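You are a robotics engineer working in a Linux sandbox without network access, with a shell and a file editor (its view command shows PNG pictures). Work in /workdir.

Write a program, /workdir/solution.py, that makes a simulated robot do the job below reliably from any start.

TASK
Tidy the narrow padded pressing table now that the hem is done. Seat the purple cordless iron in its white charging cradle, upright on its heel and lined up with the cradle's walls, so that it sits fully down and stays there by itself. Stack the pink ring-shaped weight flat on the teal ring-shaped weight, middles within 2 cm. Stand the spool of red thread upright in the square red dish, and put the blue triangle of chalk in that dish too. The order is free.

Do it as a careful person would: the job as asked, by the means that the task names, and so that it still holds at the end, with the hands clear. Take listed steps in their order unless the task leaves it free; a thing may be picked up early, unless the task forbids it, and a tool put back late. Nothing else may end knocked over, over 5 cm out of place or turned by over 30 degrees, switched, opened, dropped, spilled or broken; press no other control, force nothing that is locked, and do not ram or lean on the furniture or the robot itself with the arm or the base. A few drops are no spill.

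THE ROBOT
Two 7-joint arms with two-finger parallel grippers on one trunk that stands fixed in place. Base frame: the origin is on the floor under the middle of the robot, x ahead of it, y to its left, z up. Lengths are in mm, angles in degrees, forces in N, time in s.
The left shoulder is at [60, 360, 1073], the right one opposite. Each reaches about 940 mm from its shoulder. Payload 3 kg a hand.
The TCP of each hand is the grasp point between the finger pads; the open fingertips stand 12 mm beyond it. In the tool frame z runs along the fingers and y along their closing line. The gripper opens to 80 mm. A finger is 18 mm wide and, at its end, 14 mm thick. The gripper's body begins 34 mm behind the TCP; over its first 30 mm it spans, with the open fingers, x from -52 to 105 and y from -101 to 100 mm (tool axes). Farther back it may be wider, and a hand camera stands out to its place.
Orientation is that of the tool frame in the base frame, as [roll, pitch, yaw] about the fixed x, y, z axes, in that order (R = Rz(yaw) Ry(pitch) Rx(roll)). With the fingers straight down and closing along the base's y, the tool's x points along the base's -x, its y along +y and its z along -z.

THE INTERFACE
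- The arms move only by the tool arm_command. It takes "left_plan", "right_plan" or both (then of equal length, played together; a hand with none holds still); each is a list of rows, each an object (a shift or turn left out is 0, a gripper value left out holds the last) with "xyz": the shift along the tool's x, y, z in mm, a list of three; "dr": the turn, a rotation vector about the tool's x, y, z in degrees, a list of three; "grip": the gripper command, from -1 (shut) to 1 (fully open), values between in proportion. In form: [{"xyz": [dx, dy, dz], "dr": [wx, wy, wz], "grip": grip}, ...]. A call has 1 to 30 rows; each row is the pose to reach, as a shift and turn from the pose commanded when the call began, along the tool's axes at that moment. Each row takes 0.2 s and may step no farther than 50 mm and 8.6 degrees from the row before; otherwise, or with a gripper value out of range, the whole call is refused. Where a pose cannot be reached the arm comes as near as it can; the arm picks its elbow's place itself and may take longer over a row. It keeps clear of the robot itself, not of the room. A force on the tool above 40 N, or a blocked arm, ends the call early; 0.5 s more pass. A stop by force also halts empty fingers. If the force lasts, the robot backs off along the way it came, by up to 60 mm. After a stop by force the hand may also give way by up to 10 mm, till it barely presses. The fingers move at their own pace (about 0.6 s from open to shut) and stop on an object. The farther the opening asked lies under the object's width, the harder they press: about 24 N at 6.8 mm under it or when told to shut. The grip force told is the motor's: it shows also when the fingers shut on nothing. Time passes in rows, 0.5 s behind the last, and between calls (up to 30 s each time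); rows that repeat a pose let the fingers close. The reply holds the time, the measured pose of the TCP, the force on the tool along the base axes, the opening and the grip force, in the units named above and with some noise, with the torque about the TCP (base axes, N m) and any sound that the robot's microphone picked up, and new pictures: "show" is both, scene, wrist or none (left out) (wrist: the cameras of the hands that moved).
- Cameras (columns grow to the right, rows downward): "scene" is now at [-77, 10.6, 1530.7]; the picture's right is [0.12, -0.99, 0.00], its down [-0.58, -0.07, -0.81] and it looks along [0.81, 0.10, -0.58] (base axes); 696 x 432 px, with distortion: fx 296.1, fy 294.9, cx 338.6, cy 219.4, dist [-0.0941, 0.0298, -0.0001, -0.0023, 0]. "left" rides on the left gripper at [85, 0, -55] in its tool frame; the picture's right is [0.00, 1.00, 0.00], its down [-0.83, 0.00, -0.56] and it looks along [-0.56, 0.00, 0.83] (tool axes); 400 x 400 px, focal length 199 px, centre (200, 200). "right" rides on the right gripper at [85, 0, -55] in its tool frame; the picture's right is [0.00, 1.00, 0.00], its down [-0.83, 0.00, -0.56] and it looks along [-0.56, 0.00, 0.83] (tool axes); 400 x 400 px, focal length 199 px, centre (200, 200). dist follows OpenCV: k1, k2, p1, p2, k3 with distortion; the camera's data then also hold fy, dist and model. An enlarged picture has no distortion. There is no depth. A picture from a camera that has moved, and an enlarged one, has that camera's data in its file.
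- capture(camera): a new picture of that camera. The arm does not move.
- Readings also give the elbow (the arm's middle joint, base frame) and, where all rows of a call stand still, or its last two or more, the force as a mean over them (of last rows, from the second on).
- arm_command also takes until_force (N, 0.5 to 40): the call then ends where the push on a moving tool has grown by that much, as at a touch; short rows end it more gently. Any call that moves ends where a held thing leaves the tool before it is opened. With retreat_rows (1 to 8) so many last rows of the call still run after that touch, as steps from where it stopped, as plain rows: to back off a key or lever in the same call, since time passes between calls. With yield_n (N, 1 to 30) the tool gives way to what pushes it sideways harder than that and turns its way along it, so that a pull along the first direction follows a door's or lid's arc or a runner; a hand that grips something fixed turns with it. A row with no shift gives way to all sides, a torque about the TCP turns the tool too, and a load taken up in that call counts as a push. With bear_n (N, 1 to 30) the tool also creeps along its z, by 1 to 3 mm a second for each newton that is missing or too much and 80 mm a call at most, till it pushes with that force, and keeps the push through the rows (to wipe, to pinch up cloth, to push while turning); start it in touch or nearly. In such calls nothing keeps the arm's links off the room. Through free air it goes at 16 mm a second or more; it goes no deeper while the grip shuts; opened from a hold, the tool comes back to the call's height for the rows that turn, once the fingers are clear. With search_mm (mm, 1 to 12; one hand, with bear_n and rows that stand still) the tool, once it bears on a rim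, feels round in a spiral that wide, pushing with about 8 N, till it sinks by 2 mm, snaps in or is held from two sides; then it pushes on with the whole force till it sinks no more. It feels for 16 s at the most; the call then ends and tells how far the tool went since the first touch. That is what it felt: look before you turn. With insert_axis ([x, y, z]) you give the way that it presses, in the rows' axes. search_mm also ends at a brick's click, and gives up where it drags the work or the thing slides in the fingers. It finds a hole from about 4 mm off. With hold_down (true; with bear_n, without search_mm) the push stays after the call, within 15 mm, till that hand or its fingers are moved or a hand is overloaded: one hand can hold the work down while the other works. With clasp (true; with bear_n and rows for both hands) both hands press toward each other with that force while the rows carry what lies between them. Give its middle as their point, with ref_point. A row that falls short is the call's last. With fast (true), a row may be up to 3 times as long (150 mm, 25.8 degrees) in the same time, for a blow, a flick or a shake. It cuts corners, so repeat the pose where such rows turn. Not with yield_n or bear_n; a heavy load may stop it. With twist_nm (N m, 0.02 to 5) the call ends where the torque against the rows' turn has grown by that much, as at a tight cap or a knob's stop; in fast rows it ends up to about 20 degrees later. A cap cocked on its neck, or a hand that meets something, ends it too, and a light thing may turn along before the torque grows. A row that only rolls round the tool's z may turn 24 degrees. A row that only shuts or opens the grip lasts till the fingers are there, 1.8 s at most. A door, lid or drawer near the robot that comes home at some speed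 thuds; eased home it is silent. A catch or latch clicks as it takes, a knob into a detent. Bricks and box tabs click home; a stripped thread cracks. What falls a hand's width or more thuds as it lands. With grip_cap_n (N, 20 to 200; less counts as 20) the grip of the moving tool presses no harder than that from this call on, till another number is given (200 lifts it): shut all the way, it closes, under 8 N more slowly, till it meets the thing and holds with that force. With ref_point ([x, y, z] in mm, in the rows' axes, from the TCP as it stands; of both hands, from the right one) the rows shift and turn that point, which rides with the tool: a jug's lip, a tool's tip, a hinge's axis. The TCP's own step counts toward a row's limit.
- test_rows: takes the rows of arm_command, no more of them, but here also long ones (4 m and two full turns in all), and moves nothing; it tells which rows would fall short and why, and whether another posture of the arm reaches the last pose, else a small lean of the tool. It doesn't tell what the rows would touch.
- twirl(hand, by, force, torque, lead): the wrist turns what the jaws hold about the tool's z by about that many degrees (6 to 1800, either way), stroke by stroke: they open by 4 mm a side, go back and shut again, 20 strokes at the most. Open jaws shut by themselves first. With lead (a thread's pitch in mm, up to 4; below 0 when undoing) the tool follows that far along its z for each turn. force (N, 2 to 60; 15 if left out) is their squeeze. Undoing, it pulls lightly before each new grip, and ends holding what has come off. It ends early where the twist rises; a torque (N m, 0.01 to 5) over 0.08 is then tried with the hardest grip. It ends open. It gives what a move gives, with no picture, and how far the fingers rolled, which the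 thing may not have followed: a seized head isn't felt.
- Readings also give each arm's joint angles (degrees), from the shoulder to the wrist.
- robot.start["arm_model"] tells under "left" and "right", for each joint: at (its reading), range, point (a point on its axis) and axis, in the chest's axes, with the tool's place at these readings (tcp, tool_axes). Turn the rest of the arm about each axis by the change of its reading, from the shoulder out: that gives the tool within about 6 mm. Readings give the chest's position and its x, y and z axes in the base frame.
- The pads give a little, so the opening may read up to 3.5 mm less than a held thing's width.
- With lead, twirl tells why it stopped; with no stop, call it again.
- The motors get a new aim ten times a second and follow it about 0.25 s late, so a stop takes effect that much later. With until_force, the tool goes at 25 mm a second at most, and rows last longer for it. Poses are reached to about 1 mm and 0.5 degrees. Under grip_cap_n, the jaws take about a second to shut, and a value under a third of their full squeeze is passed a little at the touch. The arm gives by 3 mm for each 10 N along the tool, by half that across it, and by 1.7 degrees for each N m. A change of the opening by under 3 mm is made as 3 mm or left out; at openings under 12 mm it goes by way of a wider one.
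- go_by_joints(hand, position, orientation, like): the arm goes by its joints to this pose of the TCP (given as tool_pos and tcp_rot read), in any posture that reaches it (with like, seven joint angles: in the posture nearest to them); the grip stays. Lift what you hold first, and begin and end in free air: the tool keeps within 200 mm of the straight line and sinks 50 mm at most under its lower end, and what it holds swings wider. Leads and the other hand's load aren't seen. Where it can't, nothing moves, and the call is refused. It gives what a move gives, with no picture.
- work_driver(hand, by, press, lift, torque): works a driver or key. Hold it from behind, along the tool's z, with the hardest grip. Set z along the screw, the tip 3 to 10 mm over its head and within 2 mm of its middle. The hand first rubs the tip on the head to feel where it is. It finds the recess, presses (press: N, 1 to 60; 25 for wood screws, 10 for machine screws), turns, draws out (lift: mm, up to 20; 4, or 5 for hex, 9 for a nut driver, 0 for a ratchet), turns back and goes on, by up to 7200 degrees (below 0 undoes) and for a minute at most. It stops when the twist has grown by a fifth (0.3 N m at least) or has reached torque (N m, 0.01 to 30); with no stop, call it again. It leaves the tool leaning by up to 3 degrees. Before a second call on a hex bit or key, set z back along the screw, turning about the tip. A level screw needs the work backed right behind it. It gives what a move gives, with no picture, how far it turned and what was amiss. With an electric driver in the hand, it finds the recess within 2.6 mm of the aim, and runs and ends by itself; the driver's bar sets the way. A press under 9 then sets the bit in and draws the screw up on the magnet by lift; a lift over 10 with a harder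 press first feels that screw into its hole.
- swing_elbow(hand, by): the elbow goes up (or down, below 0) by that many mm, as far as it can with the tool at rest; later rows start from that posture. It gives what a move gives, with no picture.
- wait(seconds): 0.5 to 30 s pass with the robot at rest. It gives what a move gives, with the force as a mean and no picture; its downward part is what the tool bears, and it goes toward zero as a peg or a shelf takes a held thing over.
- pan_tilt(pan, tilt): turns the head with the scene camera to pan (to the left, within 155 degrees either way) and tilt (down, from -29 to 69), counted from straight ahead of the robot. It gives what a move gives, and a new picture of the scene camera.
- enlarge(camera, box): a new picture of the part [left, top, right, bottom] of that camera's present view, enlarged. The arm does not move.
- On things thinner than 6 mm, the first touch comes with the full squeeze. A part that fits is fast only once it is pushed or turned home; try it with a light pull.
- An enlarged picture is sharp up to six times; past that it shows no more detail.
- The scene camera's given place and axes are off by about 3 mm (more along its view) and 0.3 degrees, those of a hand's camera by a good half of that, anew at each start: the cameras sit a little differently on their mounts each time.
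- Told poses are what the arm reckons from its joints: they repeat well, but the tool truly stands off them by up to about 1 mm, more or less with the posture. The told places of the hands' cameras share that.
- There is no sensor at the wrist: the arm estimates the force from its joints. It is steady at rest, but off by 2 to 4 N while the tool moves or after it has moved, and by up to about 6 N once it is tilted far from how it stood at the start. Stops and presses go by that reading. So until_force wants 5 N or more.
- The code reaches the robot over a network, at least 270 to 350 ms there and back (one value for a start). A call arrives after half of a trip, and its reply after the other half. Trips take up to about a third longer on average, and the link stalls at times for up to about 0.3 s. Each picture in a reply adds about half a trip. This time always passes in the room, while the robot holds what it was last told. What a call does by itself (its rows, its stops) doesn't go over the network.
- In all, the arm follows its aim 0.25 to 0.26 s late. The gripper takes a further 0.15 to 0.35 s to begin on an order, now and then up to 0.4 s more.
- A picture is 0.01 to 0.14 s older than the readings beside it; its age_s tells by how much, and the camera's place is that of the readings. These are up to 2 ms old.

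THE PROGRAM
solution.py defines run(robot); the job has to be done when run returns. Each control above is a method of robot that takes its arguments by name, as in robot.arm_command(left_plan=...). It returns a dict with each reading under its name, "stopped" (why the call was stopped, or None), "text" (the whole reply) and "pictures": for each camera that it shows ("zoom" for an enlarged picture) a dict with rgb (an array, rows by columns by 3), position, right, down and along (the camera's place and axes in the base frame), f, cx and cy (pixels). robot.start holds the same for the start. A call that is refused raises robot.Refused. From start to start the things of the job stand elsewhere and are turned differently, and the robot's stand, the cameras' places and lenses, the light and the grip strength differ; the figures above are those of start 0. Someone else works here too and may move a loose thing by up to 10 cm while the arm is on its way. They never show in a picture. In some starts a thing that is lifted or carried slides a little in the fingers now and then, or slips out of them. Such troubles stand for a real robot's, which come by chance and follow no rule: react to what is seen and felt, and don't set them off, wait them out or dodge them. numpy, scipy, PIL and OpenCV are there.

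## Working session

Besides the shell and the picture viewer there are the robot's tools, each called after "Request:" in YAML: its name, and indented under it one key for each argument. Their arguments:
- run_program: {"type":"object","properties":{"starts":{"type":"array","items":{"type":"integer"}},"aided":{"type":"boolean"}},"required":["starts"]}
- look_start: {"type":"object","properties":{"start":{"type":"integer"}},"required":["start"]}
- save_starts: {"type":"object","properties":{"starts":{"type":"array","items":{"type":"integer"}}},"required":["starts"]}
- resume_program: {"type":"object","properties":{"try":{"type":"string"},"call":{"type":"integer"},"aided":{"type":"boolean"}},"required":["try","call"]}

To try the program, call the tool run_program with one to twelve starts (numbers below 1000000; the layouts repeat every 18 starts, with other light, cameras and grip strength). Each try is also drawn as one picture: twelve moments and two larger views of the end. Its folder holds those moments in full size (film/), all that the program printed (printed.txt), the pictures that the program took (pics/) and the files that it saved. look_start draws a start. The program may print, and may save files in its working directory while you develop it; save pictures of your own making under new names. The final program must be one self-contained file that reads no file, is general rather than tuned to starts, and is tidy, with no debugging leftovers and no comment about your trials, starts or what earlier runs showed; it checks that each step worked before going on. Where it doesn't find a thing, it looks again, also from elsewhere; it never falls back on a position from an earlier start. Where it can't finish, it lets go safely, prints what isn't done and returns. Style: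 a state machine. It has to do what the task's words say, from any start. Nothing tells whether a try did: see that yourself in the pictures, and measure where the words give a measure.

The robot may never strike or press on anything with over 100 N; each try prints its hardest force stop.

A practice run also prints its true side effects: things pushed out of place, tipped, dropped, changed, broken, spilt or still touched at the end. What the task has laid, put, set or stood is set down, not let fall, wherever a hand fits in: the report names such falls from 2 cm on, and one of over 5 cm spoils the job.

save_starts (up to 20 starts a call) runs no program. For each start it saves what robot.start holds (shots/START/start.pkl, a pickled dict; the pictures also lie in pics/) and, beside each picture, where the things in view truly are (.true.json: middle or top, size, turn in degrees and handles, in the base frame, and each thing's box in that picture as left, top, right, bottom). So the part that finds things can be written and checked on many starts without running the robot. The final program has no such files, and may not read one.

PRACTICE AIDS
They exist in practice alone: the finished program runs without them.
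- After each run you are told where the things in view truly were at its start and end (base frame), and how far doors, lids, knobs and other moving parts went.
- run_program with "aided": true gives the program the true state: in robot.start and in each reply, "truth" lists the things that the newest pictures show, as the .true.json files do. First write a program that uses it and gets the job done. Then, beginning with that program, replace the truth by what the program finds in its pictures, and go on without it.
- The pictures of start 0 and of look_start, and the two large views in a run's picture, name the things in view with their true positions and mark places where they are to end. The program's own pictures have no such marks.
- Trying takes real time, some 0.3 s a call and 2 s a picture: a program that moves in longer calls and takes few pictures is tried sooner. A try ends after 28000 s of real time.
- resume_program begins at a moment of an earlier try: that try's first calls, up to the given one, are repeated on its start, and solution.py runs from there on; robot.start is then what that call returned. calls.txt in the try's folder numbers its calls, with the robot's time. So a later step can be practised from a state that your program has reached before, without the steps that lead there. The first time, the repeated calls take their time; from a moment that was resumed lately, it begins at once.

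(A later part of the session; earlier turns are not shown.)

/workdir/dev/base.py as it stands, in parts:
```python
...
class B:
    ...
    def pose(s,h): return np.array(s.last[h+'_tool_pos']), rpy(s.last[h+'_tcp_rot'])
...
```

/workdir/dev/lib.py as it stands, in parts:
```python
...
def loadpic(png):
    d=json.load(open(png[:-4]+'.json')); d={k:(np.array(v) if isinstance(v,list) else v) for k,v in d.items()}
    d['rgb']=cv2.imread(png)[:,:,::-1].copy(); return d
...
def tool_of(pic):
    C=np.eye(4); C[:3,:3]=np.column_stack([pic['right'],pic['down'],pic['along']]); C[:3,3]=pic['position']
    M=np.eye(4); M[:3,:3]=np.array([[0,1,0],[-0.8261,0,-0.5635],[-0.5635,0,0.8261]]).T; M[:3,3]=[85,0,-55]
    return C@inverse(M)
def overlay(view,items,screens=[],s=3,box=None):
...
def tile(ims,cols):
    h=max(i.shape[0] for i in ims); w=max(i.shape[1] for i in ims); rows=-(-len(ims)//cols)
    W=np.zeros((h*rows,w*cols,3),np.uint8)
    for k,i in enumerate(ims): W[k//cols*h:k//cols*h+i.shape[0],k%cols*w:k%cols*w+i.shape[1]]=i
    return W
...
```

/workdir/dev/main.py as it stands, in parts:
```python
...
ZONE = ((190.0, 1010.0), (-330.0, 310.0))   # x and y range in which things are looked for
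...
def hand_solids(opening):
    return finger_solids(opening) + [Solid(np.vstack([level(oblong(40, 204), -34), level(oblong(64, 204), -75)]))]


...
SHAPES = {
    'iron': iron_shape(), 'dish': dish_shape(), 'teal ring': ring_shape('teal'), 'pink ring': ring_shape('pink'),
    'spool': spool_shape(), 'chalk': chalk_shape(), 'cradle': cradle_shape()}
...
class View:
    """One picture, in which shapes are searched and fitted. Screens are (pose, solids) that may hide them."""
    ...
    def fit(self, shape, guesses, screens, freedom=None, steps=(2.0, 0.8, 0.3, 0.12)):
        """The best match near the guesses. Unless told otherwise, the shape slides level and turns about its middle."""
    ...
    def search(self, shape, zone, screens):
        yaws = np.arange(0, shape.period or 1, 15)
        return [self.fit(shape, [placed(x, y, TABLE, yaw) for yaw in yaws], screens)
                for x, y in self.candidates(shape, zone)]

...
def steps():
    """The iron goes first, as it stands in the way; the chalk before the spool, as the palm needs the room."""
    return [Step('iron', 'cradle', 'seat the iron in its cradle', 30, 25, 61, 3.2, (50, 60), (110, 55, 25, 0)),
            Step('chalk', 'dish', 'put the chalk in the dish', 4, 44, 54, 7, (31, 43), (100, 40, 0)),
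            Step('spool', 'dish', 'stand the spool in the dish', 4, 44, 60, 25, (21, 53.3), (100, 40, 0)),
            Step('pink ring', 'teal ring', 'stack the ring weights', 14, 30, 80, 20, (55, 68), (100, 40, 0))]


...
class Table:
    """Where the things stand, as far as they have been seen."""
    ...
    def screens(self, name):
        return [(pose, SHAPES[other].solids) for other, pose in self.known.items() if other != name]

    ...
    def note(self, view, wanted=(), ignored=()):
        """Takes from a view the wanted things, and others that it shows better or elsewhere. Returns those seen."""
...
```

Request:
run_program:
  starts: [300,301,302,303,304,305,306,307,308,309,310,311]

```text
start 300: the program ran to its end; ended at 214 s after 110 calls; force stops 0; side effects: none; picture: runs/032_start300/film.png
truly, at the start (base frame, mm): cordless iron middle [550.0, -78.0, 1022.0], turned -94.0 degrees; iron charging base top [758.0, 10.0, 927.0], turned -94.0 degrees; pattern weight middle [429.0, 85.0, 904.0], turned -179.0 degrees; pattern weight middle [529.0, 33.0, 904.0], turned 19.0 degrees; thread spool middle [472.0, -44.0, 923.0], turned 73.0 degrees; red sorting dish middle [316.0, 3.0, 909.0], turned -94.0 degrees; tailors chalk middle [426.0, 7.0, 901.0], turned 84.0 degrees; cordless iron heat dial middle [549.0, -93.0, 982.0], turned to 0.0 degrees (shut 0.0, open 180.0); iron charging base middle [758.0, 10.0, 919.0], turned -94.0 degrees; left locker left door middle [752.0, -464.0, 825.0], turned to 0.0 degrees (shut 0.0, open 100.0)
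truly, at the end (base frame, mm): cordless iron middle [757.0, 9.0, 1052.0], turned -94.0 degrees; iron charging base top [758.0, 10.0, 927.0], turned -94.0 degrees; pattern weight middle [529.0, 32.0, 918.0], turned -179.0 degrees; pattern weight middle [529.0, 33.0, 904.0], turned 19.0 degrees; thread spool middle [298.0, 22.0, 927.0], turned 66.0 degrees; red sorting dish middle [316.0, 3.0, 909.0], turned -94.0 degrees; tailors chalk middle [322.0, -4.0, 905.0], turned 115.0 degrees; door magnet middle [748.0, -442.0, 1240.0], turned -94.0 degrees
truly, parts that move: cordless iron heat dial turns from 0 (shut) to 180 (open) degrees: 0 at the start, 0 to 0 on the way, 0 at the end; left locker left door turns from 0 (shut) to 100 (open) degrees: 0 at the start, 0 to 0 on the way, 0 at the end; left leaf's pull-out prop slides from 0 (shut) to 160 (open) mm: 0 at the start, 0 to 0 on the way, 0 at the end; right leaf's pull-out prop slides from 0 (shut) to 160 (open) mm: 0 at the start, 0 to 0 on the way, 0 at the end; left table leaf turns from 0 (shut) to 90 (open) degrees: -0 at the start, -0 to -0 on the way, -0 at the end; right table leaf turns from 0 (shut) to 90 (open) degrees: -0 at the start, -0 to -0 on the way, -0 at the end; treadle top right drawer slides from 0 (shut) to 240 (open) mm: 0 at the start, 0 to 0 on the way, 0 at the end
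All done.

start 301: the program ran to its end; ended at 285 s after 144 calls; force stops 0; side effects: none; picture: runs/032_start301/film.png
truly, at the start (base frame, mm): cordless iron middle [565.0, -133.0, 1022.0], turned -94.0 degrees; iron charging base top [772.0, -43.0, 927.0], turned -94.0 degrees; pattern weight middle [477.0, 28.0, 904.0], turned -87.0 degrees; pattern weight middle [612.0, 28.0, 904.0], turned 170.0 degrees; thread spool middle [464.0, -131.0, 923.0], turned -28.0 degrees; red sorting dish middle [330.0, -55.0, 909.0], turned -94.0 degrees; tailors chalk middle [489.0, -54.0, 901.0], turned -86.0 degrees; cordless iron heat dial middle [565.0, -148.0, 982.0], turned to 0.0 degrees (shut 0.0, open 180.0); thimble middle [294.0, -153.0, 909.0], turned -94.0 degrees; iron charging base middle [772.0, -43.0, 919.0], turned -94.0 degrees
truly, at the end (base frame, mm): cordless iron middle [769.0, -45.0, 1052.0], turned -98.0 degrees; iron charging base top [772.0, -43.0, 927.0], turned -94.0 degrees; pattern weight middle [611.0, 27.0, 918.0], turned -87.0 degrees; pattern weight middle [612.0, 28.0, 904.0], turned 170.0 degrees; thread spool middle [311.0, -35.0, 927.0], turned -32.0 degrees; red sorting dish middle [330.0, -55.0, 909.0], turned -94.0 degrees; tailors chalk middle [343.0, -61.0, 905.0], turned -123.0 degrees; thimble middle [294.0, -153.0, 909.0], turned -94.0 degrees
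truly, parts that move: cordless iron heat dial turns from 0 (shut) to 180 (open) degrees: 0 at the start, 0 to 0 on the way, 0 at the end; left leaf's pull-out prop slides from 0 (shut) to 160 (open) mm: 0 at the start, 0 to 0 on the way, 0 at the end; right leaf's pull-out prop slides from 0 (shut) to 160 (open) mm: 0 at the start, 0 to 0 on the way, 0 at the end; left table leaf turns from 0 (shut) to 90 (open) degrees: -0 at the start, -0 to -0 on the way, -0 at the end; right table leaf turns from 0 (shut) to 90 (open) degrees: -0 at the start, -0 to -0 on the way, -0 at the end; treadle top right drawer slides from 0 (shut) to 240 (open) mm: 0 at the start, 0 to 0 on the way, 0 at the end
grip: no good hold on the chalk (opening 0 mm)
approach: the hand does not see the chalk
All done.

start 302: the program ran to its end; ended at 232 s after 118 calls; force stops 0; side effects: none; picture: runs/032_start302/film.png
truly, at the start (base frame, mm): cordless iron middle [571.0, -88.0, 1022.0], turned -93.0 degrees; iron charging base top [776.0, 4.0, 927.0], turned -93.0 degrees; pattern weight middle [495.0, 79.0, 904.0], turned -174.0 degrees; pattern weight middle [651.0, 84.0, 904.0], turned -36.0 degrees; thread spool middle [435.0, -64.0, 923.0], turned 53.0 degrees; red sorting dish middle [342.0, -17.0, 909.0], turned -155.0 degrees; tailors chalk middle [343.0, 88.0, 901.0], turned -93.0 degrees; cordless iron heat dial middle [570.0, -103.0, 982.0], turned to 0.0 degrees (shut 0.0, open 180.0); door magnet middle [775.0, -449.0, 1240.0], turned -93.0 degrees; iron charging base middle [776.0, 4.0, 919.0], turned -93.0 degrees; thimble middle [299.0, -110.0, 909.0], turned -93.0 degrees
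truly, at the end (base frame, mm): cordless iron middle [775.0, 2.0, 1052.0], turned -94.0 degrees; iron charging base top [776.0, 4.0, 927.0], turned -93.0 degrees; pattern weight middle [651.0, 85.0, 918.0], turned -174.0 degrees; pattern weight middle [651.0, 84.0, 904.0], turned -36.0 degrees; thread spool middle [330.0, -44.0, 927.0], turned 65.0 degrees; red sorting dish middle [342.0, -17.0, 909.0], turned -155.0 degrees; tailors chalk middle [353.0, -7.0, 905.0], turned -35.0 degrees; door magnet middle [775.0, -449.0, 1240.0], turned -93.0 degrees; thimble middle [299.0, -110.0, 909.0], turned -93.0 degrees
truly, parts that move: cordless iron heat dial turns from 0 (shut) to 180 (open) degrees: 0 at the start, 0 to 0 on the way, 0 at the end; left leaf's pull-out prop slides from 0 (shut) to 160 (open) mm: 0 at the start, 0 to 0 on the way, 0 at the end; right leaf's pull-out prop slides from 0 (shut) to 160 (open) mm: 0 at the start, 0 to 0 on the way, 0 at the end; left table leaf turns from 0 (shut) to 90 (open) degrees: -0 at the start, -0 to -0 on the way, -0 at the end; treadle top right drawer slides from 0 (shut) to 240 (open) mm: 0 at the start, 0 to 0 on the way, 0 at the end
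All done.

start 303: the program ran to its end; ended at 256 s after 128 calls; force stops 0; side effects: none; picture: runs/032_start303/film.png
truly, at the start (base frame, mm): cordless iron middle [672.0, -93.0, 1022.0], turned -91.0 degrees; iron charging base top [874.0, 7.0, 927.0], turned -91.0 degrees; pattern weight middle [590.0, 56.0, 904.0], turned 169.0 degrees; pattern weight middle [747.0, 58.0, 904.0], turned 116.0 degrees; thread spool middle [436.0, -128.0, 923.0], turned 88.0 degrees; red sorting dish middle [433.0, -26.0, 909.0], turned -91.0 degrees; tailors chalk middle [465.0, 99.0, 901.0], turned 92.0 degrees; cordless iron heat dial middle [672.0, -108.0, 982.0], turned to 0.0 degrees (shut 0.0, open 180.0); thimble middle [402.0, -126.0, 909.0], turned -91.0 degrees
truly, at the end (base frame, mm): cordless iron middle [874.0, 3.0, 1052.0], turned -92.0 degrees; iron charging base top [874.0, 8.0, 927.0], turned -91.0 degrees; pattern weight middle [746.0, 57.0, 918.0], turned 166.0 degrees; pattern weight middle [747.0, 58.0, 904.0], turned 116.0 degrees; thread spool middle [452.0, -10.0, 927.0], turned 82.0 degrees; red sorting dish middle [434.0, -27.0, 909.0], turned -91.0 degrees; tailors chalk middle [418.0, -34.0, 905.0], turned 117.0 degrees; thimble middle [402.0, -126.0, 909.0], turned -91.0 degrees
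truly, parts that move: cordless iron heat dial turns from 0 (shut) to 180 (open) degrees: 0 at the start, 0 to 0 on the way, 0 at the end; left leaf's pull-out prop slides from 0 (shut) to 160 (open) mm: 0 at the start, 0 to 0 on the way, 0 at the end; right leaf's pull-out prop slides from 0 (shut) to 160 (open) mm: 0 at the start, 0 to 0 on the way, 0 at the end; left table leaf turns from 0 (shut) to 90 (open) degrees: -0 at the start, -0 to -0 on the way, -0 at the end; treadle top right drawer slides from 0 (shut) to 240 (open) mm: 0 at the start, 0 to 0 on the way, 0 at the end; right table leaf turns from 0 (shut) to 90 (open) degrees: -0 at the start, -0 to -0 on the way, -0 at the end
carry: no good hold on the spool (opening 0 mm)
All done.

start 304: the program ran to its end; ended at 228 s after 109 calls; force stops 0; side effects: none; picture: runs/032_start304/film.png
truly, at the start (base frame, mm): cordless iron middle [570.0, -3.0, 1022.0], turned -86.0 degrees; iron charging base top [762.0, 114.0, 927.0], turned -86.0 degrees; pattern weight middle [468.0, 132.0, 904.0], turned -14.0 degrees; pattern weight middle [580.0, 117.0, 904.0], turned -21.0 degrees; thread spool middle [483.0, 11.0, 923.0], turned -86.0 degrees; red sorting dish middle [326.0, 43.0, 909.0], turned -86.0 degrees; tailors chalk middle [316.0, 125.0, 901.0], turned -14.0 degrees; cordless iron heat dial middle [571.0, -18.0, 982.0], turned to 0.0 degrees (shut 0.0, open 180.0); door magnet middle [818.0, -335.0, 1240.0], turned -86.0 degrees; iron charging base middle [762.0, 114.0, 919.0], turned -86.0 degrees; thimble middle [303.0, -59.0, 909.0], turned -86.0 degrees; left locker left door middle [826.0, -356.0, 825.0], turned to 0.0 degrees (shut 0.0, open 100.0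)
truly, at the end (base frame, mm): cordless iron middle [762.0, 111.0, 1052.0], turned -86.0 degrees; iron charging base top [762.0, 114.0, 927.0], turned -86.0 degrees; pattern weight middle [579.0, 118.0, 918.0], turned -14.0 degrees; pattern weight middle [580.0, 117.0, 904.0], turned -21.0 degrees; thread spool middle [343.0, 64.0, 927.0], turned -82.0 degrees; red sorting dish middle [326.0, 43.0, 909.0], turned -86.0 degrees; tailors chalk middle [318.0, 40.0, 905.0], turned -115.0 degrees; door magnet middle [818.0, -335.0, 1240.0], turned -86.0 degrees
truly, parts that move: cordless iron heat dial turns from 0 (shut) to 180 (open) degrees: 0 at the start, 0 to 0 on the way, 0 at the end; left locker left door turns from 0 (shut) to 100 (open) degrees: 0 at the start, 0 to 0 on the way, 0 at the end; right leaf's pull-out prop slides from 0 (shut) to 160 (open) mm: 0 at the start, 0 to 0 on the way, 0 at the end; left table leaf turns from 0 (shut) to 90 (open) degrees: -0 at the start, -0 to -0 on the way, -0 at the end; treadle top right drawer slides from 0 (shut) to 240 (open) mm: 0 at the start, 0 to 0 on the way, 0 at the end; right table leaf turns from 0 (shut) to 90 (open) degrees: -0 at the start, -0 to -0 on the way, -0 at the end
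All done.

start 305: the program ran to its end; ended at 229 s after 115 calls; force stops 0; side effects: none; picture: runs/032_start305/film.png
truly, at the start (base frame, mm): cordless iron middle [621.0, -80.0, 1022.0], turned -87.0 degrees; iron charging base top [816.0, 33.0, 927.0], turned -87.0 degrees; pattern weight middle [565.0, 53.0, 904.0], turned 72.0 degrees; pattern weight middle [677.0, 69.0, 904.0], turned -98.0 degrees; thread spool middle [537.0, -60.0, 923.0], turned -9.0 degrees; red sorting dish middle [378.0, -29.0, 909.0], turned -87.0 degrees; tailors chalk middle [341.0, 94.0, 901.0], turned -69.0 degrees; cordless iron heat dial middle [622.0, -95.0, 982.0], turned to 0.0 degrees (shut 0.0, open 180.0); thimble middle [353.0, -130.0, 909.0], turned -87.0 degrees; iron charging base middle [816.0, 33.0, 919.0], turned -87.0 degrees
truly, at the end (base frame, mm): cordless iron middle [814.0, 29.0, 1052.0], turned -88.0 degrees; iron charging base top [816.0, 33.0, 927.0], turned -87.0 degrees; pattern weight middle [678.0, 69.0, 918.0], turned 71.0 degrees; pattern weight middle [677.0, 69.0, 904.0], turned -98.0 degrees; thread spool middle [359.0, -52.0, 927.0], turned -3.0 degrees; red sorting dish middle [378.0, -29.0, 909.0], turned -87.0 degrees; tailors chalk middle [392.0, -27.0, 905.0], turned -58.0 degrees; thimble middle [353.0, -130.0, 909.0], turned -87.0 degrees; door magnet middle [862.0, -417.0, 1240.0], turned -87.0 degrees
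truly, parts that move: cordless iron heat dial turns from 0 (shut) to 180 (open) degrees: 0 at the start, 0 to 0 on the way, 0 at the end; right leaf's pull-out prop slides from 0 (shut) to 160 (open) mm: 0 at the start, 0 to 0 on the way, 0 at the end; right table leaf turns from 0 (shut) to 90 (open) degrees: -0 at the start, -0 to -0 on the way, -0 at the end; left table leaf turns from 0 (shut) to 90 (open) degrees: -0 at the start, -0 to -0 on the way, -0 at the end; treadle top right drawer slides from 0 (shut) to 240 (open) mm: 0 at the start, 0 to 0 on the way, 0 at the end
All done.

start 306: the program ran to its end; ended at 255 s after 130 calls; force stops 0; side effects: none; picture: runs/032_start306/film.png
truly, at the start (base frame, mm): cordless iron middle [677.0, -66.0, 1022.0], turned -91.0 degrees; iron charging base top [879.0, 32.0, 927.0], turned -91.0 degrees; pattern weight middle [561.0, 80.0, 904.0], turned -91.0 degrees; pattern weight middle [712.0, 105.0, 904.0], turned 83.0 degrees; thread spool middle [599.0, -84.0, 923.0], turned 6.0 degrees; red sorting dish middle [434.0, 25.0, 909.0], turned 125.0 degrees; tailors chalk middle [547.0, -8.0, 901.0], turned -161.0 degrees; cordless iron heat dial middle [677.0, -81.0, 982.0], turned to 0.0 degrees (shut 0.0, open 180.0); thimble middle [406.0, -96.0, 909.0], turned -91.0 degrees
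truly, at the end (base frame, mm): cordless iron middle [878.0, 30.0, 1052.0], turned -92.0 degrees; iron charging base top [879.0, 33.0, 927.0], turned -91.0 degrees; pattern weight middle [713.0, 105.0, 918.0], turned -95.0 degrees; pattern weight middle [712.0, 105.0, 904.0], turned 84.0 degrees; thread spool middle [458.0, 20.0, 927.0], turned 5.0 degrees; red sorting dish middle [435.0, 26.0, 909.0], turned 125.0 degrees; tailors chalk middle [425.0, 29.0, 905.0], turned -175.0 degrees; thimble middle [406.0, -96.0, 909.0], turned -91.0 degrees
truly, parts that move: cordless iron heat dial turns from 0 (shut) to 180 (open) degrees: 0 at the start, 0 to 0 on the way, 0 at the end; left leaf's pull-out prop slides from 0 (shut) to 160 (open) mm: 0 at the start, 0 to 0 on the way, 0 at the end; right leaf's pull-out prop slides from 0 (shut) to 160 (open) mm: 0 at the start, 0 to 0 on the way, 0 at the end; right table leaf turns from 0 (shut) to 90 (open) degrees: -0 at the start, -0 to -0 on the way, -0 at the end; left table leaf turns from 0 (shut) to 90 (open) degrees: -0 at the start, -0 to -0 on the way, -0 at the end; treadle top right drawer slides from 0 (shut) to 240 (open) mm: 0 at the start, 0 to 0 on the way, 0 at the end
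carry: no good hold on the pink ring (opening 1 mm)
All done.

start 307: the program ran to its end; ended at 246 s after 120 calls; force stops 0; side effects: none; picture: runs/032_start307/film.png
truly, at the start (base frame, mm): cordless iron middle [592.0, -23.0, 1022.0], turned -86.0 degrees; iron charging base top [785.0, 94.0, 927.0], turned -86.0 degrees; pattern weight middle [484.0, 106.0, 904.0], turned 171.0 degrees; pattern weight middle [701.0, -34.0, 904.0], turned 93.0 degrees; thread spool middle [495.0, -23.0, 923.0], turned 137.0 degrees; red sorting dish middle [399.0, -25.0, 909.0], turned -164.0 degrees; tailors chalk middle [378.0, 121.0, 901.0], turned -4.0 degrees; cordless iron heat dial middle [593.0, -37.0, 982.0], turned to 0.0 degrees (shut 0.0, open 180.0); iron charging base middle [785.0, 94.0, 919.0], turned -86.0 degrees; thimble middle [325.0, -77.0, 909.0], turned -86.0 degrees; left locker left door middle [845.0, -377.0, 825.0], turned to 0.0 degrees (shut 0.0, open 100.0)
truly, at the end (base frame, mm): cordless iron middle [782.0, 89.0, 1052.0], turned -88.0 degrees; iron charging base top [785.0, 93.0, 927.0], turned -86.0 degrees; pattern weight middle [702.0, -34.0, 918.0], turned 171.0 degrees; pattern weight middle [701.0, -34.0, 904.0], turned 93.0 degrees; thread spool middle [377.0, -13.0, 927.0], turned 133.0 degrees; red sorting dish middle [400.0, -25.0, 909.0], turned -164.0 degrees; tailors chalk middle [409.0, -23.0, 905.0], turned 16.0 degrees; door magnet middle [837.0, -356.0, 1240.0], turned -86.0 degrees
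truly, parts that move: cordless iron heat dial turns from 0 (shut) to 180 (open) degrees: 0 at the start, 0 to 0 on the way, 0 at the end; left locker left door turns from 0 (shut) to 100 (open) degrees: 0 at the start, 0 to 0 on the way, 0 at the end; left leaf's pull-out prop slides from 0 (shut) to 160 (open) mm: 0 at the start, 0 to 0 on the way, 0 at the end; right leaf's pull-out prop slides from 0 (shut) to 160 (open) mm: 0 at the start, 0 to 0 on the way, 0 at the end; right table leaf turns from 0 (shut) to 90 (open) degrees: -0 at the start, -0 to -0 on the way, -0 at the end; left table leaf turns from 0 (shut) to 90 (open) degrees: -0 at the start, -0 to -0 on the way, -0 at the end
All done.

start 308: the program ran to its end; ended at 225 s after 114 calls; force stops 0; side effects: none; picture: runs/032_start308/film.png
truly, at the start (base frame, mm): cordless iron middle [566.0, -158.0, 1022.0], turned -95.0 degrees; iron charging base top [775.0, -73.0, 927.0], turned -95.0 degrees; pattern weight middle [609.0, -13.0, 904.0], turned 164.0 degrees; pattern weight middle [435.0, -81.0, 904.0], turned -99.0 degrees; thread spool middle [420.0, -15.0, 923.0], turned -100.0 degrees; red sorting dish middle [310.0, -90.0, 909.0], turned 75.0 degrees; tailors chalk middle [422.0, 47.0, 901.0], turned -104.0 degrees; cordless iron heat dial middle [565.0, -173.0, 982.0], turned to 0.0 degrees (shut 0.0, open 180.0); thimble middle [294.0, -171.0, 909.0], turned -95.0 degrees; iron charging base middle [775.0, -73.0, 919.0], turned -95.0 degrees
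truly, at the end (base frame, mm): cordless iron middle [772.0, -76.0, 1052.0], turned -97.0 degrees; iron charging base top [775.0, -73.0, 927.0], turned -95.0 degrees; pattern weight middle [436.0, -80.0, 918.0], turned 159.0 degrees; pattern weight middle [435.0, -81.0, 904.0], turned -99.0 degrees; thread spool middle [288.0, -103.0, 927.0], turned -97.0 degrees; red sorting dish middle [310.0, -90.0, 909.0], turned 75.0 degrees; tailors chalk middle [325.0, -88.0, 905.0], turned -76.0 degrees; thimble middle [294.0, -171.0, 909.0], turned -95.0 degrees
truly, parts that move: cordless iron heat dial turns from 0 (shut) to 180 (open) degrees: 0 at the start, 0 to 0 on the way, 0 at the end; left leaf's pull-out prop slides from 0 (shut) to 160 (open) mm: 0 at the start, 0 to 0 on the way, 0 at the end; right leaf's pull-out prop slides from 0 (shut) to 160 (open) mm: 0 at the start, 0 to 0 on the way, 0 at the end; treadle top right drawer slides from 0 (shut) to 240 (open) mm: 0 at the start, 0 to 0 on the way, 0 at the end; left table leaf turns from 0 (shut) to 90 (open) degrees: -0 at the start, -0 to -0 on the way, -0 at the end; right table leaf turns from 0 (shut) to 90 (open) degrees: -0 at the start, -0 to -0 on the way, -0 at the end
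All done.

start 309: the program ran to its end; ended at 217 s after 108 calls; force stops 0; side effects: none; picture: runs/032_start309/film.png
truly, at the start (base frame, mm): cordless iron middle [594.0, -89.0, 1022.0], turned -89.0 degrees; iron charging base top [791.0, 19.0, 927.0], turned -89.0 degrees; pattern weight middle [500.0, 85.0, 904.0], turned -25.0 degrees; pattern weight middle [614.0, 31.0, 904.0], turned -178.0 degrees; thread spool middle [433.0, -68.0, 923.0], turned 56.0 degrees; red sorting dish middle [325.0, -29.0, 909.0], turned 101.0 degrees; tailors chalk middle [346.0, 95.0, 901.0], turned -17.0 degrees; cordless iron heat dial middle [594.0, -104.0, 982.0], turned to 0.0 degrees (shut 0.0, open 180.0); iron charging base middle [791.0, 19.0, 919.0], turned -89.0 degrees; thimble middle [325.0, -133.0, 909.0], turned -89.0 degrees
truly, at the end (base frame, mm): cordless iron middle [790.0, 15.0, 1052.0], turned -89.0 degrees; iron charging base top [791.0, 19.0, 927.0], turned -89.0 degrees; pattern weight middle [615.0, 30.0, 918.0], turned -23.0 degrees; pattern weight middle [614.0, 31.0, 904.0], turned -178.0 degrees; thread spool middle [341.0, -6.0, 927.0], turned 60.0 degrees; red sorting dish middle [325.0, -29.0, 909.0], turned 101.0 degrees; tailors chalk middle [315.0, -31.0, 905.0], turned 10.0 degrees; door magnet middle [826.0, -432.0, 1240.0], turned -89.0 degrees; thimble middle [325.0, -133.0, 909.0], turned -89.0 degrees
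truly, parts that move: cordless iron heat dial turns from 0 (shut) to 180 (open) degrees: 0 at the start, 0 to 0 on the way, 0 at the end; left leaf's pull-out prop slides from 0 (shut) to 160 (open) mm: 0 at the start, 0 to 0 on the way, 0 at the end; right leaf's pull-out prop slides from 0 (shut) to 160 (open) mm: 0 at the start, 0 to 0 on the way, 0 at the end; left table leaf turns from 0 (shut) to 90 (open) degrees: -0 at the start, -0 to -0 on the way, -0 at the end; treadle top right drawer slides from 0 (shut) to 240 (open) mm: 0 at the start, 0 to 0 on the way, 0 at the end; right table leaf turns from 0 (shut) to 90 (open) degrees: -0 at the start, -0 to -0 on the way, -0 at the end
All done.

start 310: the program ran to its end; ended at 231 s after 117 calls; force stops 0; side effects: none; picture: runs/032_start310/film.png
truly, at the start (base frame, mm): cordless iron middle [539.0, -66.0, 1022.0], turned -92.0 degrees; iron charging base top [742.0, 31.0, 927.0], turned -92.0 degrees; pattern weight middle [464.0, 93.0, 904.0], turned 82.0 degrees; pattern weight middle [596.0, 108.0, 904.0], turned 127.0 degrees; thread spool middle [459.0, -84.0, 923.0], turned -150.0 degrees; red sorting dish middle [301.0, 5.0, 909.0], turned -92.0 degrees; tailors chalk middle [282.0, 99.0, 901.0], turned -116.0 degrees; cordless iron heat dial middle [538.0, -80.0, 982.0], turned to 0.0 degrees (shut 0.0, open 180.0); thimble middle [268.0, -94.0, 909.0], turned -92.0 degrees; iron charging base middle [742.0, 31.0, 919.0], turned -92.0 degrees
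truly, at the end (base frame, mm): cordless iron middle [741.0, 28.0, 1052.0], turned -92.0 degrees; iron charging base top [742.0, 31.0, 927.0], turned -92.0 degrees; pattern weight middle [596.0, 109.0, 918.0], turned 82.0 degrees; pattern weight middle [596.0, 108.0, 904.0], turned 127.0 degrees; thread spool middle [283.0, -13.0, 927.0], turned -154.0 degrees; red sorting dish middle [301.0, 5.0, 909.0], turned -92.0 degrees; tailors chalk middle [311.0, 5.0, 905.0], turned 179.0 degrees; door magnet middle [751.0, -421.0, 1240.0], turned -92.0 degrees
truly, parts that move: cordless iron heat dial turns from 0 (shut) to 180 (open) degrees: 0 at the start, 0 to 0 on the way, 0 at the end; left leaf's pull-out prop slides from 0 (shut) to 160 (open) mm: 0 at the start, 0 to 0 on the way, 0 at the end; right leaf's pull-out prop slides from 0 (shut) to 160 (open) mm: 0 at the start, 0 to 0 on the way, 0 at the end; left table leaf turns from 0 (shut) to 90 (open) degrees: -0 at the start, -0 to -0 on the way, -0 at the end; treadle top right drawer slides from 0 (shut) to 240 (open) mm: 0 at the start, 0 to 0 on the way, 0 at the end
All done.

start 311: the program ran to its end; ended at 220 s after 111 calls; force stops 0; side effects: none; picture: runs/032_start311/film.png
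truly, at the start (base frame, mm): cordless iron middle [606.0, -5.0, 1022.0], turned -87.0 degrees; iron charging base top [799.0, 110.0, 927.0], turned -87.0 degrees; pattern weight middle [452.0, 153.0, 904.0], turned -160.0 degrees; pattern weight middle [665.0, 119.0, 904.0], turned 146.0 degrees; thread spool middle [503.0, -43.0, 923.0], turned 55.0 degrees; red sorting dish middle [408.0, 26.0, 909.0], turned 87.0 degrees; tailors chalk middle [346.0, 123.0, 901.0], turned -26.0 degrees; cordless iron heat dial middle [607.0, -20.0, 982.0], turned to 0.0 degrees (shut 0.0, open 180.0); door magnet middle [850.0, -340.0, 1240.0], turned -87.0 degrees; iron charging base middle [799.0, 110.0, 919.0], turned -87.0 degrees; thimble middle [339.0, -58.0, 909.0], turned -87.0 degrees
truly, at the end (base frame, mm): cordless iron middle [799.0, 105.0, 1052.0], turned -87.0 degrees; iron charging base top [799.0, 110.0, 927.0], turned -87.0 degrees; pattern weight middle [664.0, 118.0, 918.0], turned -179.0 degrees; pattern weight middle [665.0, 119.0, 904.0], turned 146.0 degrees; thread spool middle [425.0, 44.0, 927.0], turned 54.0 degrees; red sorting dish middle [408.0, 26.0, 909.0], turned 87.0 degrees; tailors chalk middle [396.0, 27.0, 905.0], turned -4.0 degrees; door magnet middle [850.0, -340.0, 1240.0], turned -87.0 degrees
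truly, parts that move: cordless iron heat dial turns from 0 (shut) to 180 (open) degrees: 0 at the start, 0 to 0 on the way, 0 at the end; left leaf's pull-out prop slides from 0 (shut) to 160 (open) mm: 0 at the start, 0 to 0 on the way, 0 at the end; right leaf's pull-out prop slides from 0 (shut) to 160 (open) mm: 0 at the start, 0 to 0 on the way, 0 at the end; left table leaf turns from 0 (shut) to 90 (open) degrees: -0 at the start, -0 to -0 on the way, -0 at the end; treadle top right drawer slides from 0 (shut) to 240 (open) mm: 0 at the start, 0 to 0 on the way, 0 at the end; right table leaf turns from 0 (shut) to 90 (open) degrees: -0 at the start, -0 to -0 on the way, -0 at the end
All done.
```

View /workdir/runs/032_start301/film.png

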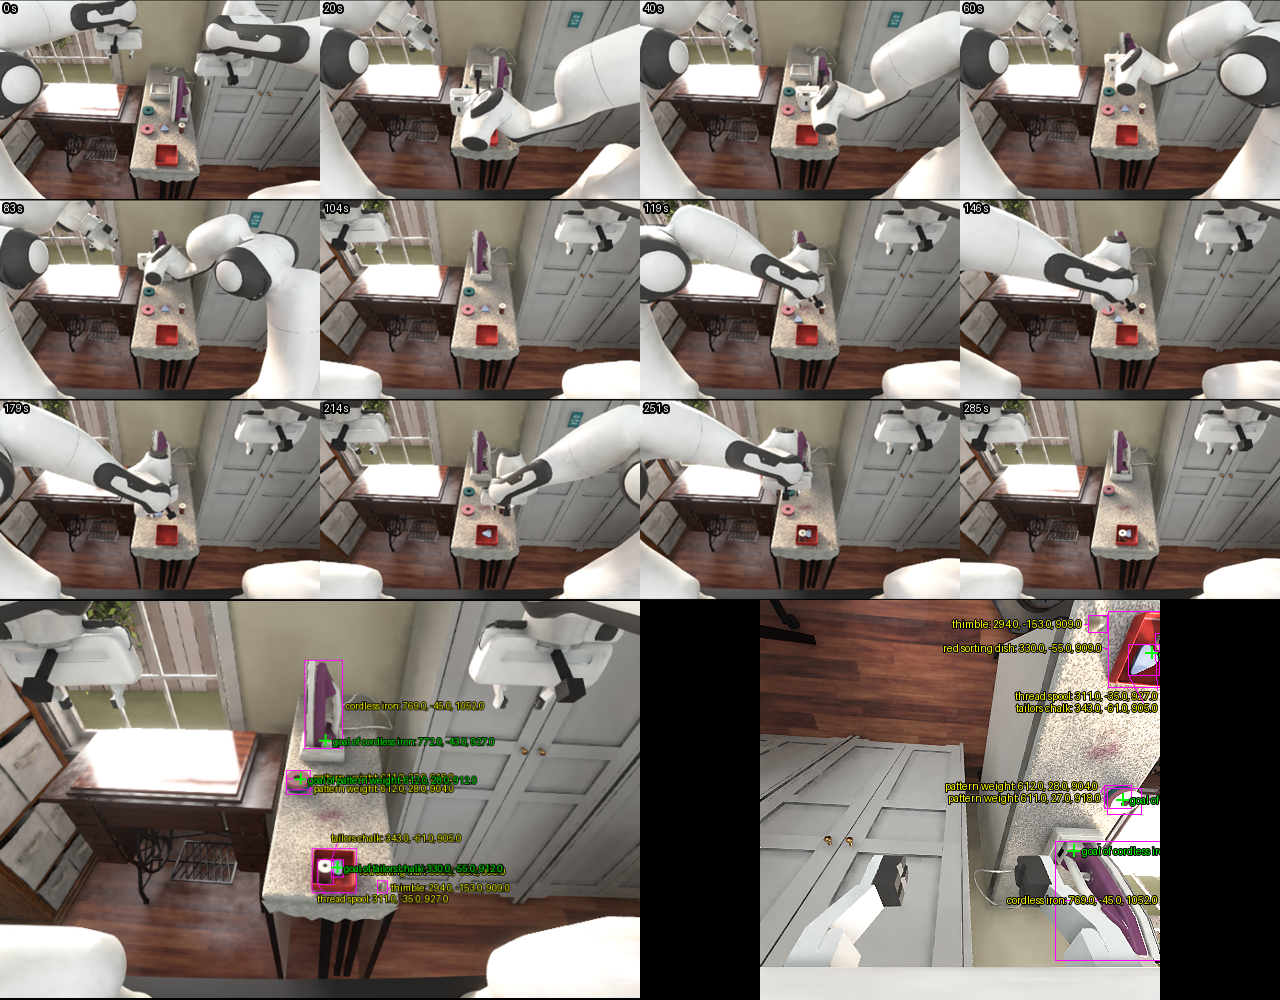

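```bash
cd /workdir/runs/032_start301; ls pics | grep png | tr '\n' ' '; sed -n 38,100p calls.txt | tr '\n' ';'
```

```text
000_left.png 000_right.png 000_scene.png 003_scene.png 004_zoom.png 010_zoom.png 011_zoom.png 015_right.png 019_zoom.png 022_zoom.png 024_zoom.png 029_zoom.png 032_right.png 033_zoom.png 036_right.png 037_zoom.png 039_right.png 040_zoom.png 043_right.png 044_zoom.png 048_right.png 049_zoom.png 057_right.png 063_zoom.png 067_left.png 069_left.png 073_left.png 075_left.png 081_left.png 084_zoom.png 088_left.png 090_left.png 091_left.png 093_left.png 096_zoom.png 098_left.png 102_left.png 104_left.png 106_left.png 109_left.png 111_left.png 115_left.png 118_left.png 121_zoom.png 123_right.png 126_right.png 129_right.png 131_right.png 133_right.png 135_right.png 138_right.png 141_right.png 145_right.png 147_zoom.png 150_left.png 154_left.png 156_left.png 158_left.png 160_left.png 163_left.png 165_left.png 168_left.png 171_left.png 174_zoom.png 38 77.7 s capture;39 78.4 s enlarge;40 80.6 s arm_command;41 82.8 s arm_command;42 84.3 s arm_command;43 87.7 s arm_command;44 89.5 s arm_command;45 89.8 s capture;46 95.7 s arm_command;47 98.9 s go_by_joints;48 103.8 s arm_command;49 104.1 s enlarge;50 108.7 s arm_command;51 110.6 s arm_command;52 110.9 s capture;53 112.9 s arm_command;54 113.3 s capture;55 115.2 s arm_command;56 119.0 s arm_command;57 119.4 s capture;58 123.3 s arm_command;59 123.7 s capture;60 126.6 s arm_command;61 128.0 s arm_command;62 129.9 s arm_command;63 132.5 s arm_command;64 132.9 s capture;65 138.5 s arm_command;66 138.8 s enlarge;67 143.8 s arm_command;68 146.0 s arm_command;69 146.3 s capture;70 148.3 s arm_command;71 148.6 s capture;72 149.9 s capture;73 151.8 s arm_command;74 152.2 s capture;75 157.6 s arm_command;76 157.9 s enlarge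;77 162.4 s arm_command;78 162.7 s capture;79 164.6 s arm_command;80 168.7 s arm_command;81 169.1 s capture;82 172.8 s arm_command;83 173.2 s capture;84 176.4 s arm_command;85 176.8 s capture;86 178.7 s arm_command;87 179.0 s capture;88 181.8 s arm_command;89 182.2 s capture;90 183.6 s arm_command;91 189.1 s arm_command;92 189.4 s capture;93 191.5 s arm_command;94 194.1 s arm_command;95 194.4 s capture;96 200.0 s arm_command;97 200.4 s enlarge;98 204.1 s arm_command;99 204.4 s capture;100 205.9 s arm_command;
```

```bash
cd /workdir/dev; cat > c301.py <<'E'
exec(open('/workdir/dev/lib.py').read())
for f in ('c_arm','d_plan'): exec(open(f'/workdir/dev/src/{f}.py').read())
R='/workdir/runs/032_start301/pics/'
t=Table(steps()); ims=[]
for n in ('063_zoom','067_left','069_left','073_left','075_left','081_left','084_zoom','088_left','090_left','091_left','093_left','096_zoom'):
    p=loadpic(R+n+'.png'); v=View(p,[] if 'zoom' in n else [(tool_of(p),hand_solids(54))])
    if 'chalk' in t.known:
        st=v.fit(SHAPES['chalk'],[old],t.screens('chalk')); ms=v.search(SHAPES['chalk'],ZONE,t.screens('chalk'))
        print(n,'stayed %.2f v%.2f'%(st.score,st.visible),st.pose[:2,3].round(),[('%.2f v%.2f'%(m.score,m.visible),m.pose[:2,3].round().tolist()) for m in ms[:2]])
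        ims.append(cv2.resize(overlay(v,[(SHAPES['chalk'],st.pose,(0,255,255))],[],1),(400,400)))
    else: t.note(v); old=t.known['chalk']; print(old[:2,3])
cv2.imwrite('/tmp/m.png',tile(ims,4))
E
OMP_NUM_THREADS=1 python3 c301.py
```

```text
[479.63408857 -46.        ]
067_left stayed 0.67 v1.00 [485. -54.] [('0.67 v1.00', [485.0, -54.0]), ('0.66 v1.00', [485.0, -54.0])]
069_left stayed 0.65 v1.00 [485. -54.] [('0.66 v1.00', [485.0, -54.0]), ('0.26 v1.00', [479.0, -58.0])]
073_left stayed 0.00 v1.00 [472. -45.] [('0.19 v1.00', [421.0, -20.0]), ('0.09 v1.00', [421.0, -20.0])]
075_left stayed 0.00 v1.00 [486. -53.] [('0.23 v0.82', [421.0, -21.0]), ('0.00 v0.00', [764.0, -96.0])]
081_left stayed 0.00 v1.00 [484. -39.] [('0.04 v1.00', [421.0, -20.0]), ('0.00 v0.00', [604.0, 224.0])]
084_zoom stayed 0.00 v1.00 [486. -37.] [('0.52 v1.00', [415.0, -12.0]), ('0.53 v1.00', [415.0, -12.0])]
088_left stayed 0.00 v1.00 [481. -37.] [('0.36 v1.00', [420.0, -19.0]), ('0.16 v1.00', [413.0, -23.0])]
090_left stayed 0.00 v1.00 [476. -39.] [('0.29 v1.00', [420.0, -19.0]), ('0.20 v0.18', [507.0, -150.0])]
091_left stayed 0.00 v1.00 [476. -39.] [('0.20 v1.00', [420.0, -19.0]), ('0.20 v0.18', [508.0, -150.0])]
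093_left stayed 0.00 v1.00 [476. -39.] [('0.60 v1.00', [420.0, -19.0]), ('0.45 v1.00', [419.0, -19.0])]
096_zoom stayed 0.00 v1.00 [491. -37.] [('0.53 v1.00', [415.0, -12.0]), ('0.53 v1.00', [415.0, -12.0])]
```

View /tmp/m.png

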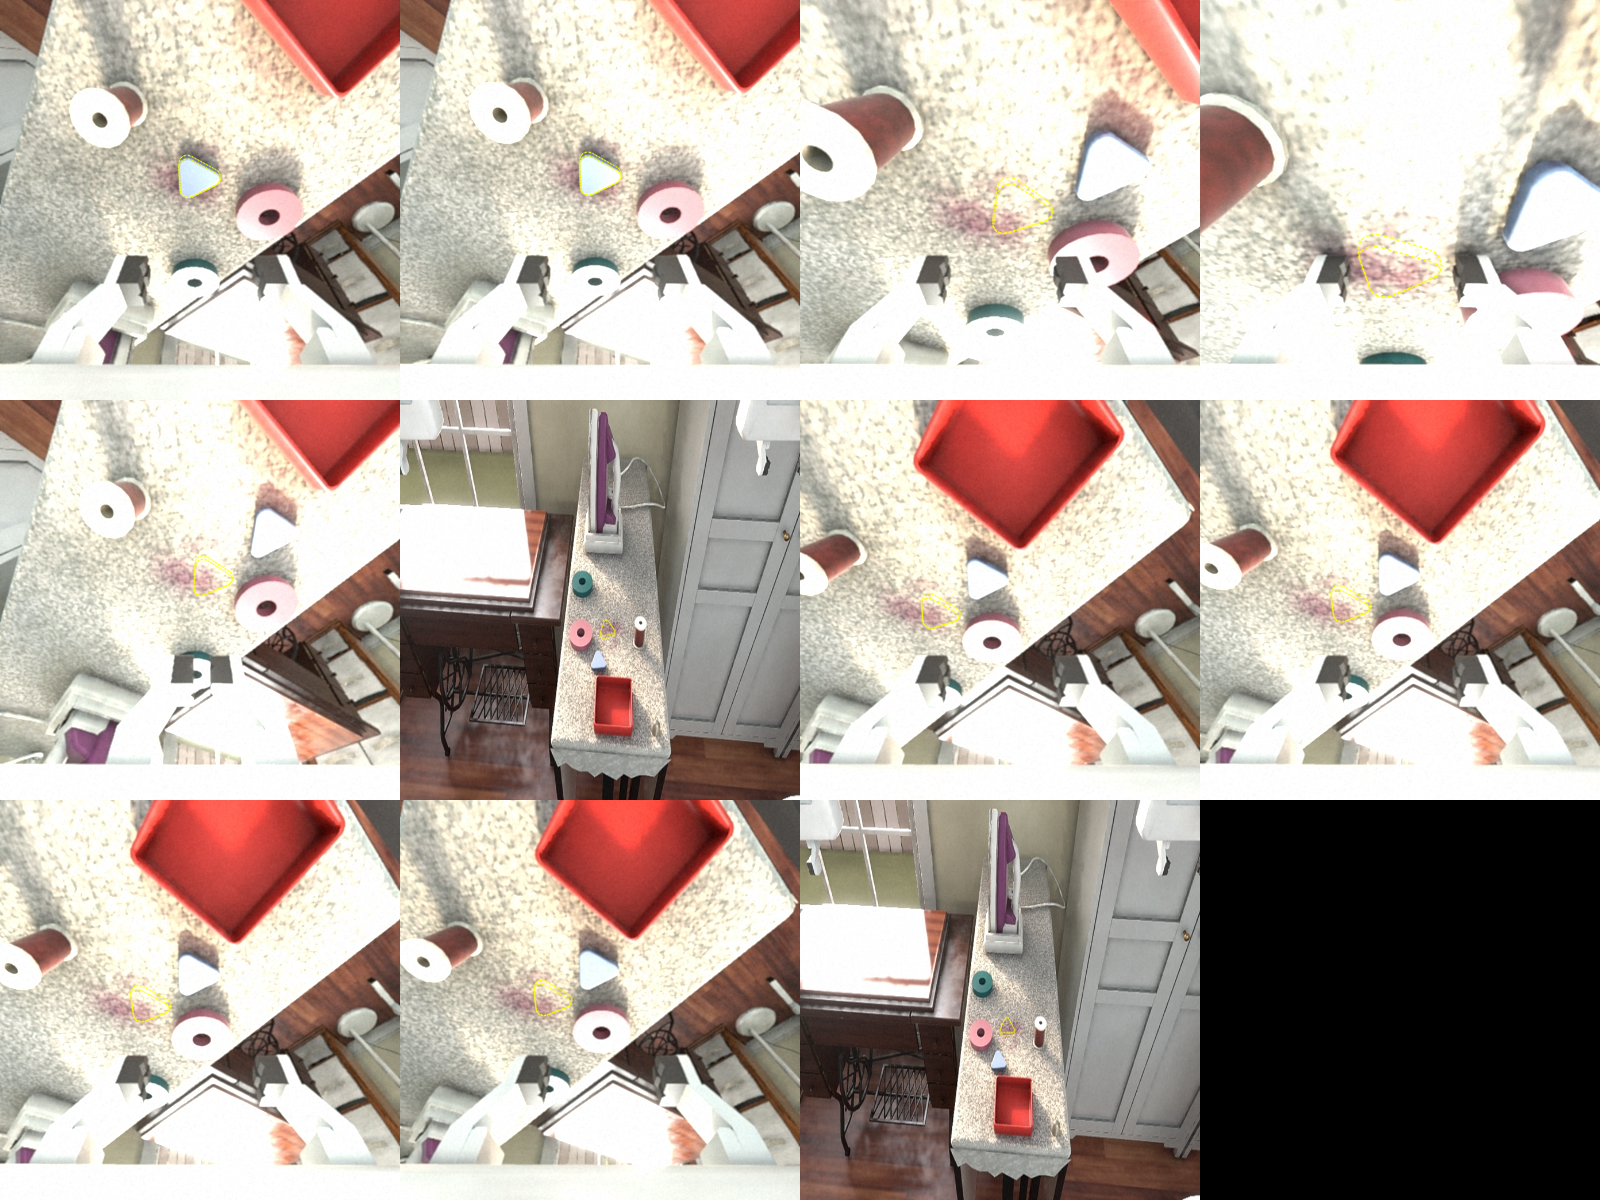

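```bash
cd /workdir/dev; cat evalfind.py; sed -n 30,80p lib.py; python3 - <<'E'
import cv2,numpy as np
for n,(x,y) in (('073_left',(305,165)),('081_left',(270,132)),('088_left',(185,178)),('067_left',(197,177))):
    im=cv2.imread('/workdir/runs/032_start301/pics/%s.png'%n)[:,:,::-1]; p=im[y-6:y+6,x-6:x+6].reshape(-1,3); print(n,p.mean(0),p.std(0))
im=cv2.imread('/workdir/runs/032_start301/pics/067_left.png')[:,:,::-1]; p=im[272:278,190:200].reshape(-1,3); print('teal',p.mean(0),p.std(0))
E
```

```text
exec(open('/workdir/dev/case.py').read().split('if __name__')[0])
from multiprocessing import Pool
D=[e for e in dataset(sys.argv[1]) if e['cam']!='scene' and os.path.exists(e['png'])][::int(sys.argv[2])]
def one(e):
    v=cview(e); rng=np.random.default_rng(e['call']); out=[]
    kind='scene' if not e['hand'] else 'own' if e['own'] else 'watch'
    if kind=='own' and e['thing']=='iron' and e['state'] in('reach','grip','carry','lower'): return []
    t=Table(steps()); t.known.update(e['T'])
    for n,sh in SHAPES.items():
        if n not in e['T'] or (e.get('held') is not None and e['thing']==n): continue
        T=e['T'][n].copy(); T[2,3]=TABLE+min((0,4,14,30),key=lambda h:abs(T[2,3]-TABLE-h)); sc=others(e,n)
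        m=v.fit(sh,[T@placed(*rng.uniform(-3,3,2),0,rng.uniform(-2,2))],sc); er=err(n,m.pose,T)
        S=[t.supported(v,n,s) for s in v.search(sh,ZONE,sc)]; S=[s for s in S if t.is_possible(n,s)]
        far=[s for s in S if apart(s.pose,T)>25]; near=[s for s in S if apart(s.pose,m.pose)<6]
        f=max(far,key=lambda s:s.score) if far else Match(T)
        out.append(dict(id=(e['run'],e['call']),kind=kind,n=n,vis=v.judge(sh,T,sc).visible,s=m.score,d=norm(er[:2]),a=abs(er[3]),found=bool(near),fs=f.score))
    return out
if __name__=='__main__':
    cv2.setNumThreads(1)
    with Pool(2) as p: R=sum(p.map(one,D,4),[])
    pickle.dump(R,open('/tmp/eval.pkl','wb'))
    for kind in('scene','own','watch'):
        for n in SHAPES:
            a=[r for r in R if r['kind']==kind and r['n']==n]; g=[r for r in a if r['vis']>0.6]
            if not g: continue
            w=min(g,key=lambda r:r['s']); f=max(a,key=lambda r:r['fs']); d=max(g,key=lambda r:r['d'])
            print(kind,n,len(g),'score %.2f p10 %.2f min %.2f'%(np.mean([r['s'] for r in g]),np.percentile([r['s'] for r in g],10),w['s']),w['id'],'d %.1f/%.1f'%(np.mean([r['d'] for r in g]),d['d']),'found %.2f'%np.mean([r['found'] for r in g]),'false %.2f'%f['fs'],f['id'])
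        p,n,l,_=view.contour(shape,pose,screens)
        for u,nn,ll in zip(view.pixels(p),n,l):
            t=np.array([-nn[1],nn[0]])*ll*0.25
            cv2.line(im,tuple(np.rint(((u-t)*s-.5)*16).astype(int)),tuple(np.rint(((u+t)*s-.5)*16).astype(int)),col,1,cv2.LINE_AA,4)
    if box is not None: im=im[int(box[1]*s):int(box[3]*s),int(box[0]*s):int(box[2]*s)]
    return im
def err(n,P,T):
    d=(inverse(T)@P); per=SHAPES[n].period
    return np.r_[d[:3,3],wrapped(yaw_of(d),per) if per else 0]
def tile(ims,cols):
    h=max(i.shape[0] for i in ims); w=max(i.shape[1] for i in ims); rows=-(-len(ims)//cols)
    W=np.zeros((h*rows,w*cols,3),np.uint8)
    for k,i in enumerate(ims): W[k//cols*h:k//cols*h+i.shape[0],k%cols*w:k%cols*w+i.shape[1]]=i
    return W
import hashlib
def dataset(pattern):
    out=[]
    for d in sorted(glob.glob('/workdir/runs/'+pattern)):
        if not os.path.exists(d+'/log.json'): continue
        cache=d+'/md5.json'
        if not os.path.exists(cache): json.dump({hashlib.md5(cv2.imread(f)[:,:,::-1].copy().tobytes()).hexdigest():f for f in glob.glob(d+'/pics/*.png')},open(cache,'w'))
        M=json.load(open(cache))
        for e in json.load(open(d+'/log.json')):
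            if e["md5"] not in M or not os.path.exists(M[e["md5"]]): continue
            e['png']=M[e['md5']]; e['run']=os.path.basename(d); e['T']={k:np.array(v) for k,v in e['T'].items()}
            for k in ('tool','held'):
                if e.get(k) is not None: e[k]=np.array(e[k])
            if 'known' in e: e['known']={k:np.array(v) for k,v in e['known'].items()}
            out.append(e)
    return out
def view_of(e):
    pic=loadpic(e['png']); arms=[(np.array(t),w) for t,w in e['arms'].values()] if 'arms' in e else [(e['tool'],e['width'])] if 'tool' in e else []
    e['hand']=any(np.linalg.norm(pic['position']-t[:3,3])<110 for t,w in arms); e['own']='tool' in e and np.linalg.norm(pic['position']-e['tool'][:3,3])<110
    return View(pic,[(t,hand_solids(w)) for t,w in arms] if e['hand'] else [])
def others(e,n): return [(P,SHAPES[k].solids) for k,P in e['T'].items() if k!=n]
def finger_offset(v,tool,w):
    keep=v.screens; v.screens=[(tool,hand_solids(w)[-1:])]
    m=v.fit(Shape(finger_solids(w)),[tool],[],np.hstack([tool[:3,:3].T,np.zeros((3,3))]),(1.4,0.6,0.25,0.1)); v.screens=keep
    return (inverse(tool)@m.pose)[:3,3],m.score
_CAL={}
def calib(run,side):
    f=f'/workdir/runs/{run}/cal.json'
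    if not os.path.exists(f):
        C={}
        for e in dataset(run):
            if e['cam'] in('left','right') and e['state'] in('approach','inspect') and len(C.get(e['cam'],[]))<3:
                T,w=(np.array(e['arms'][e['cam']][0]),e['arms'][e['cam']][1]) if 'arms' in e else (e['tool'],e['width'])
                C.setdefault(e['cam'],[]).append(finger_offset(View(loadpic(e['png'])),T,w)[0])
        json.dump({k:np.median(v,0).tolist() for k,v in C.items()},open(f,'w'))
    return np.array(json.load(open(f)).get(side,[0,0,0])),1
def cview(e):
073_left [254.34027778 254.40972222 254.22916667] [1.0747299  0.96762305 1.18859599]
081_left [254.24305556 254.30555556 254.25      ] [1.22046512 0.95217425 1.09607887]
088_left [254.51388889 254.52083333 254.63194444] [0.8415108  0.83307288 0.74299065]
067_left [221.20833333 243.88194444 254.28472222] [3.31845638 3.7052825  1.1706076 ]
teal [254.01666667 254.06666667 254.05      ] [1.41999609 1.43604395 1.30926188]
```

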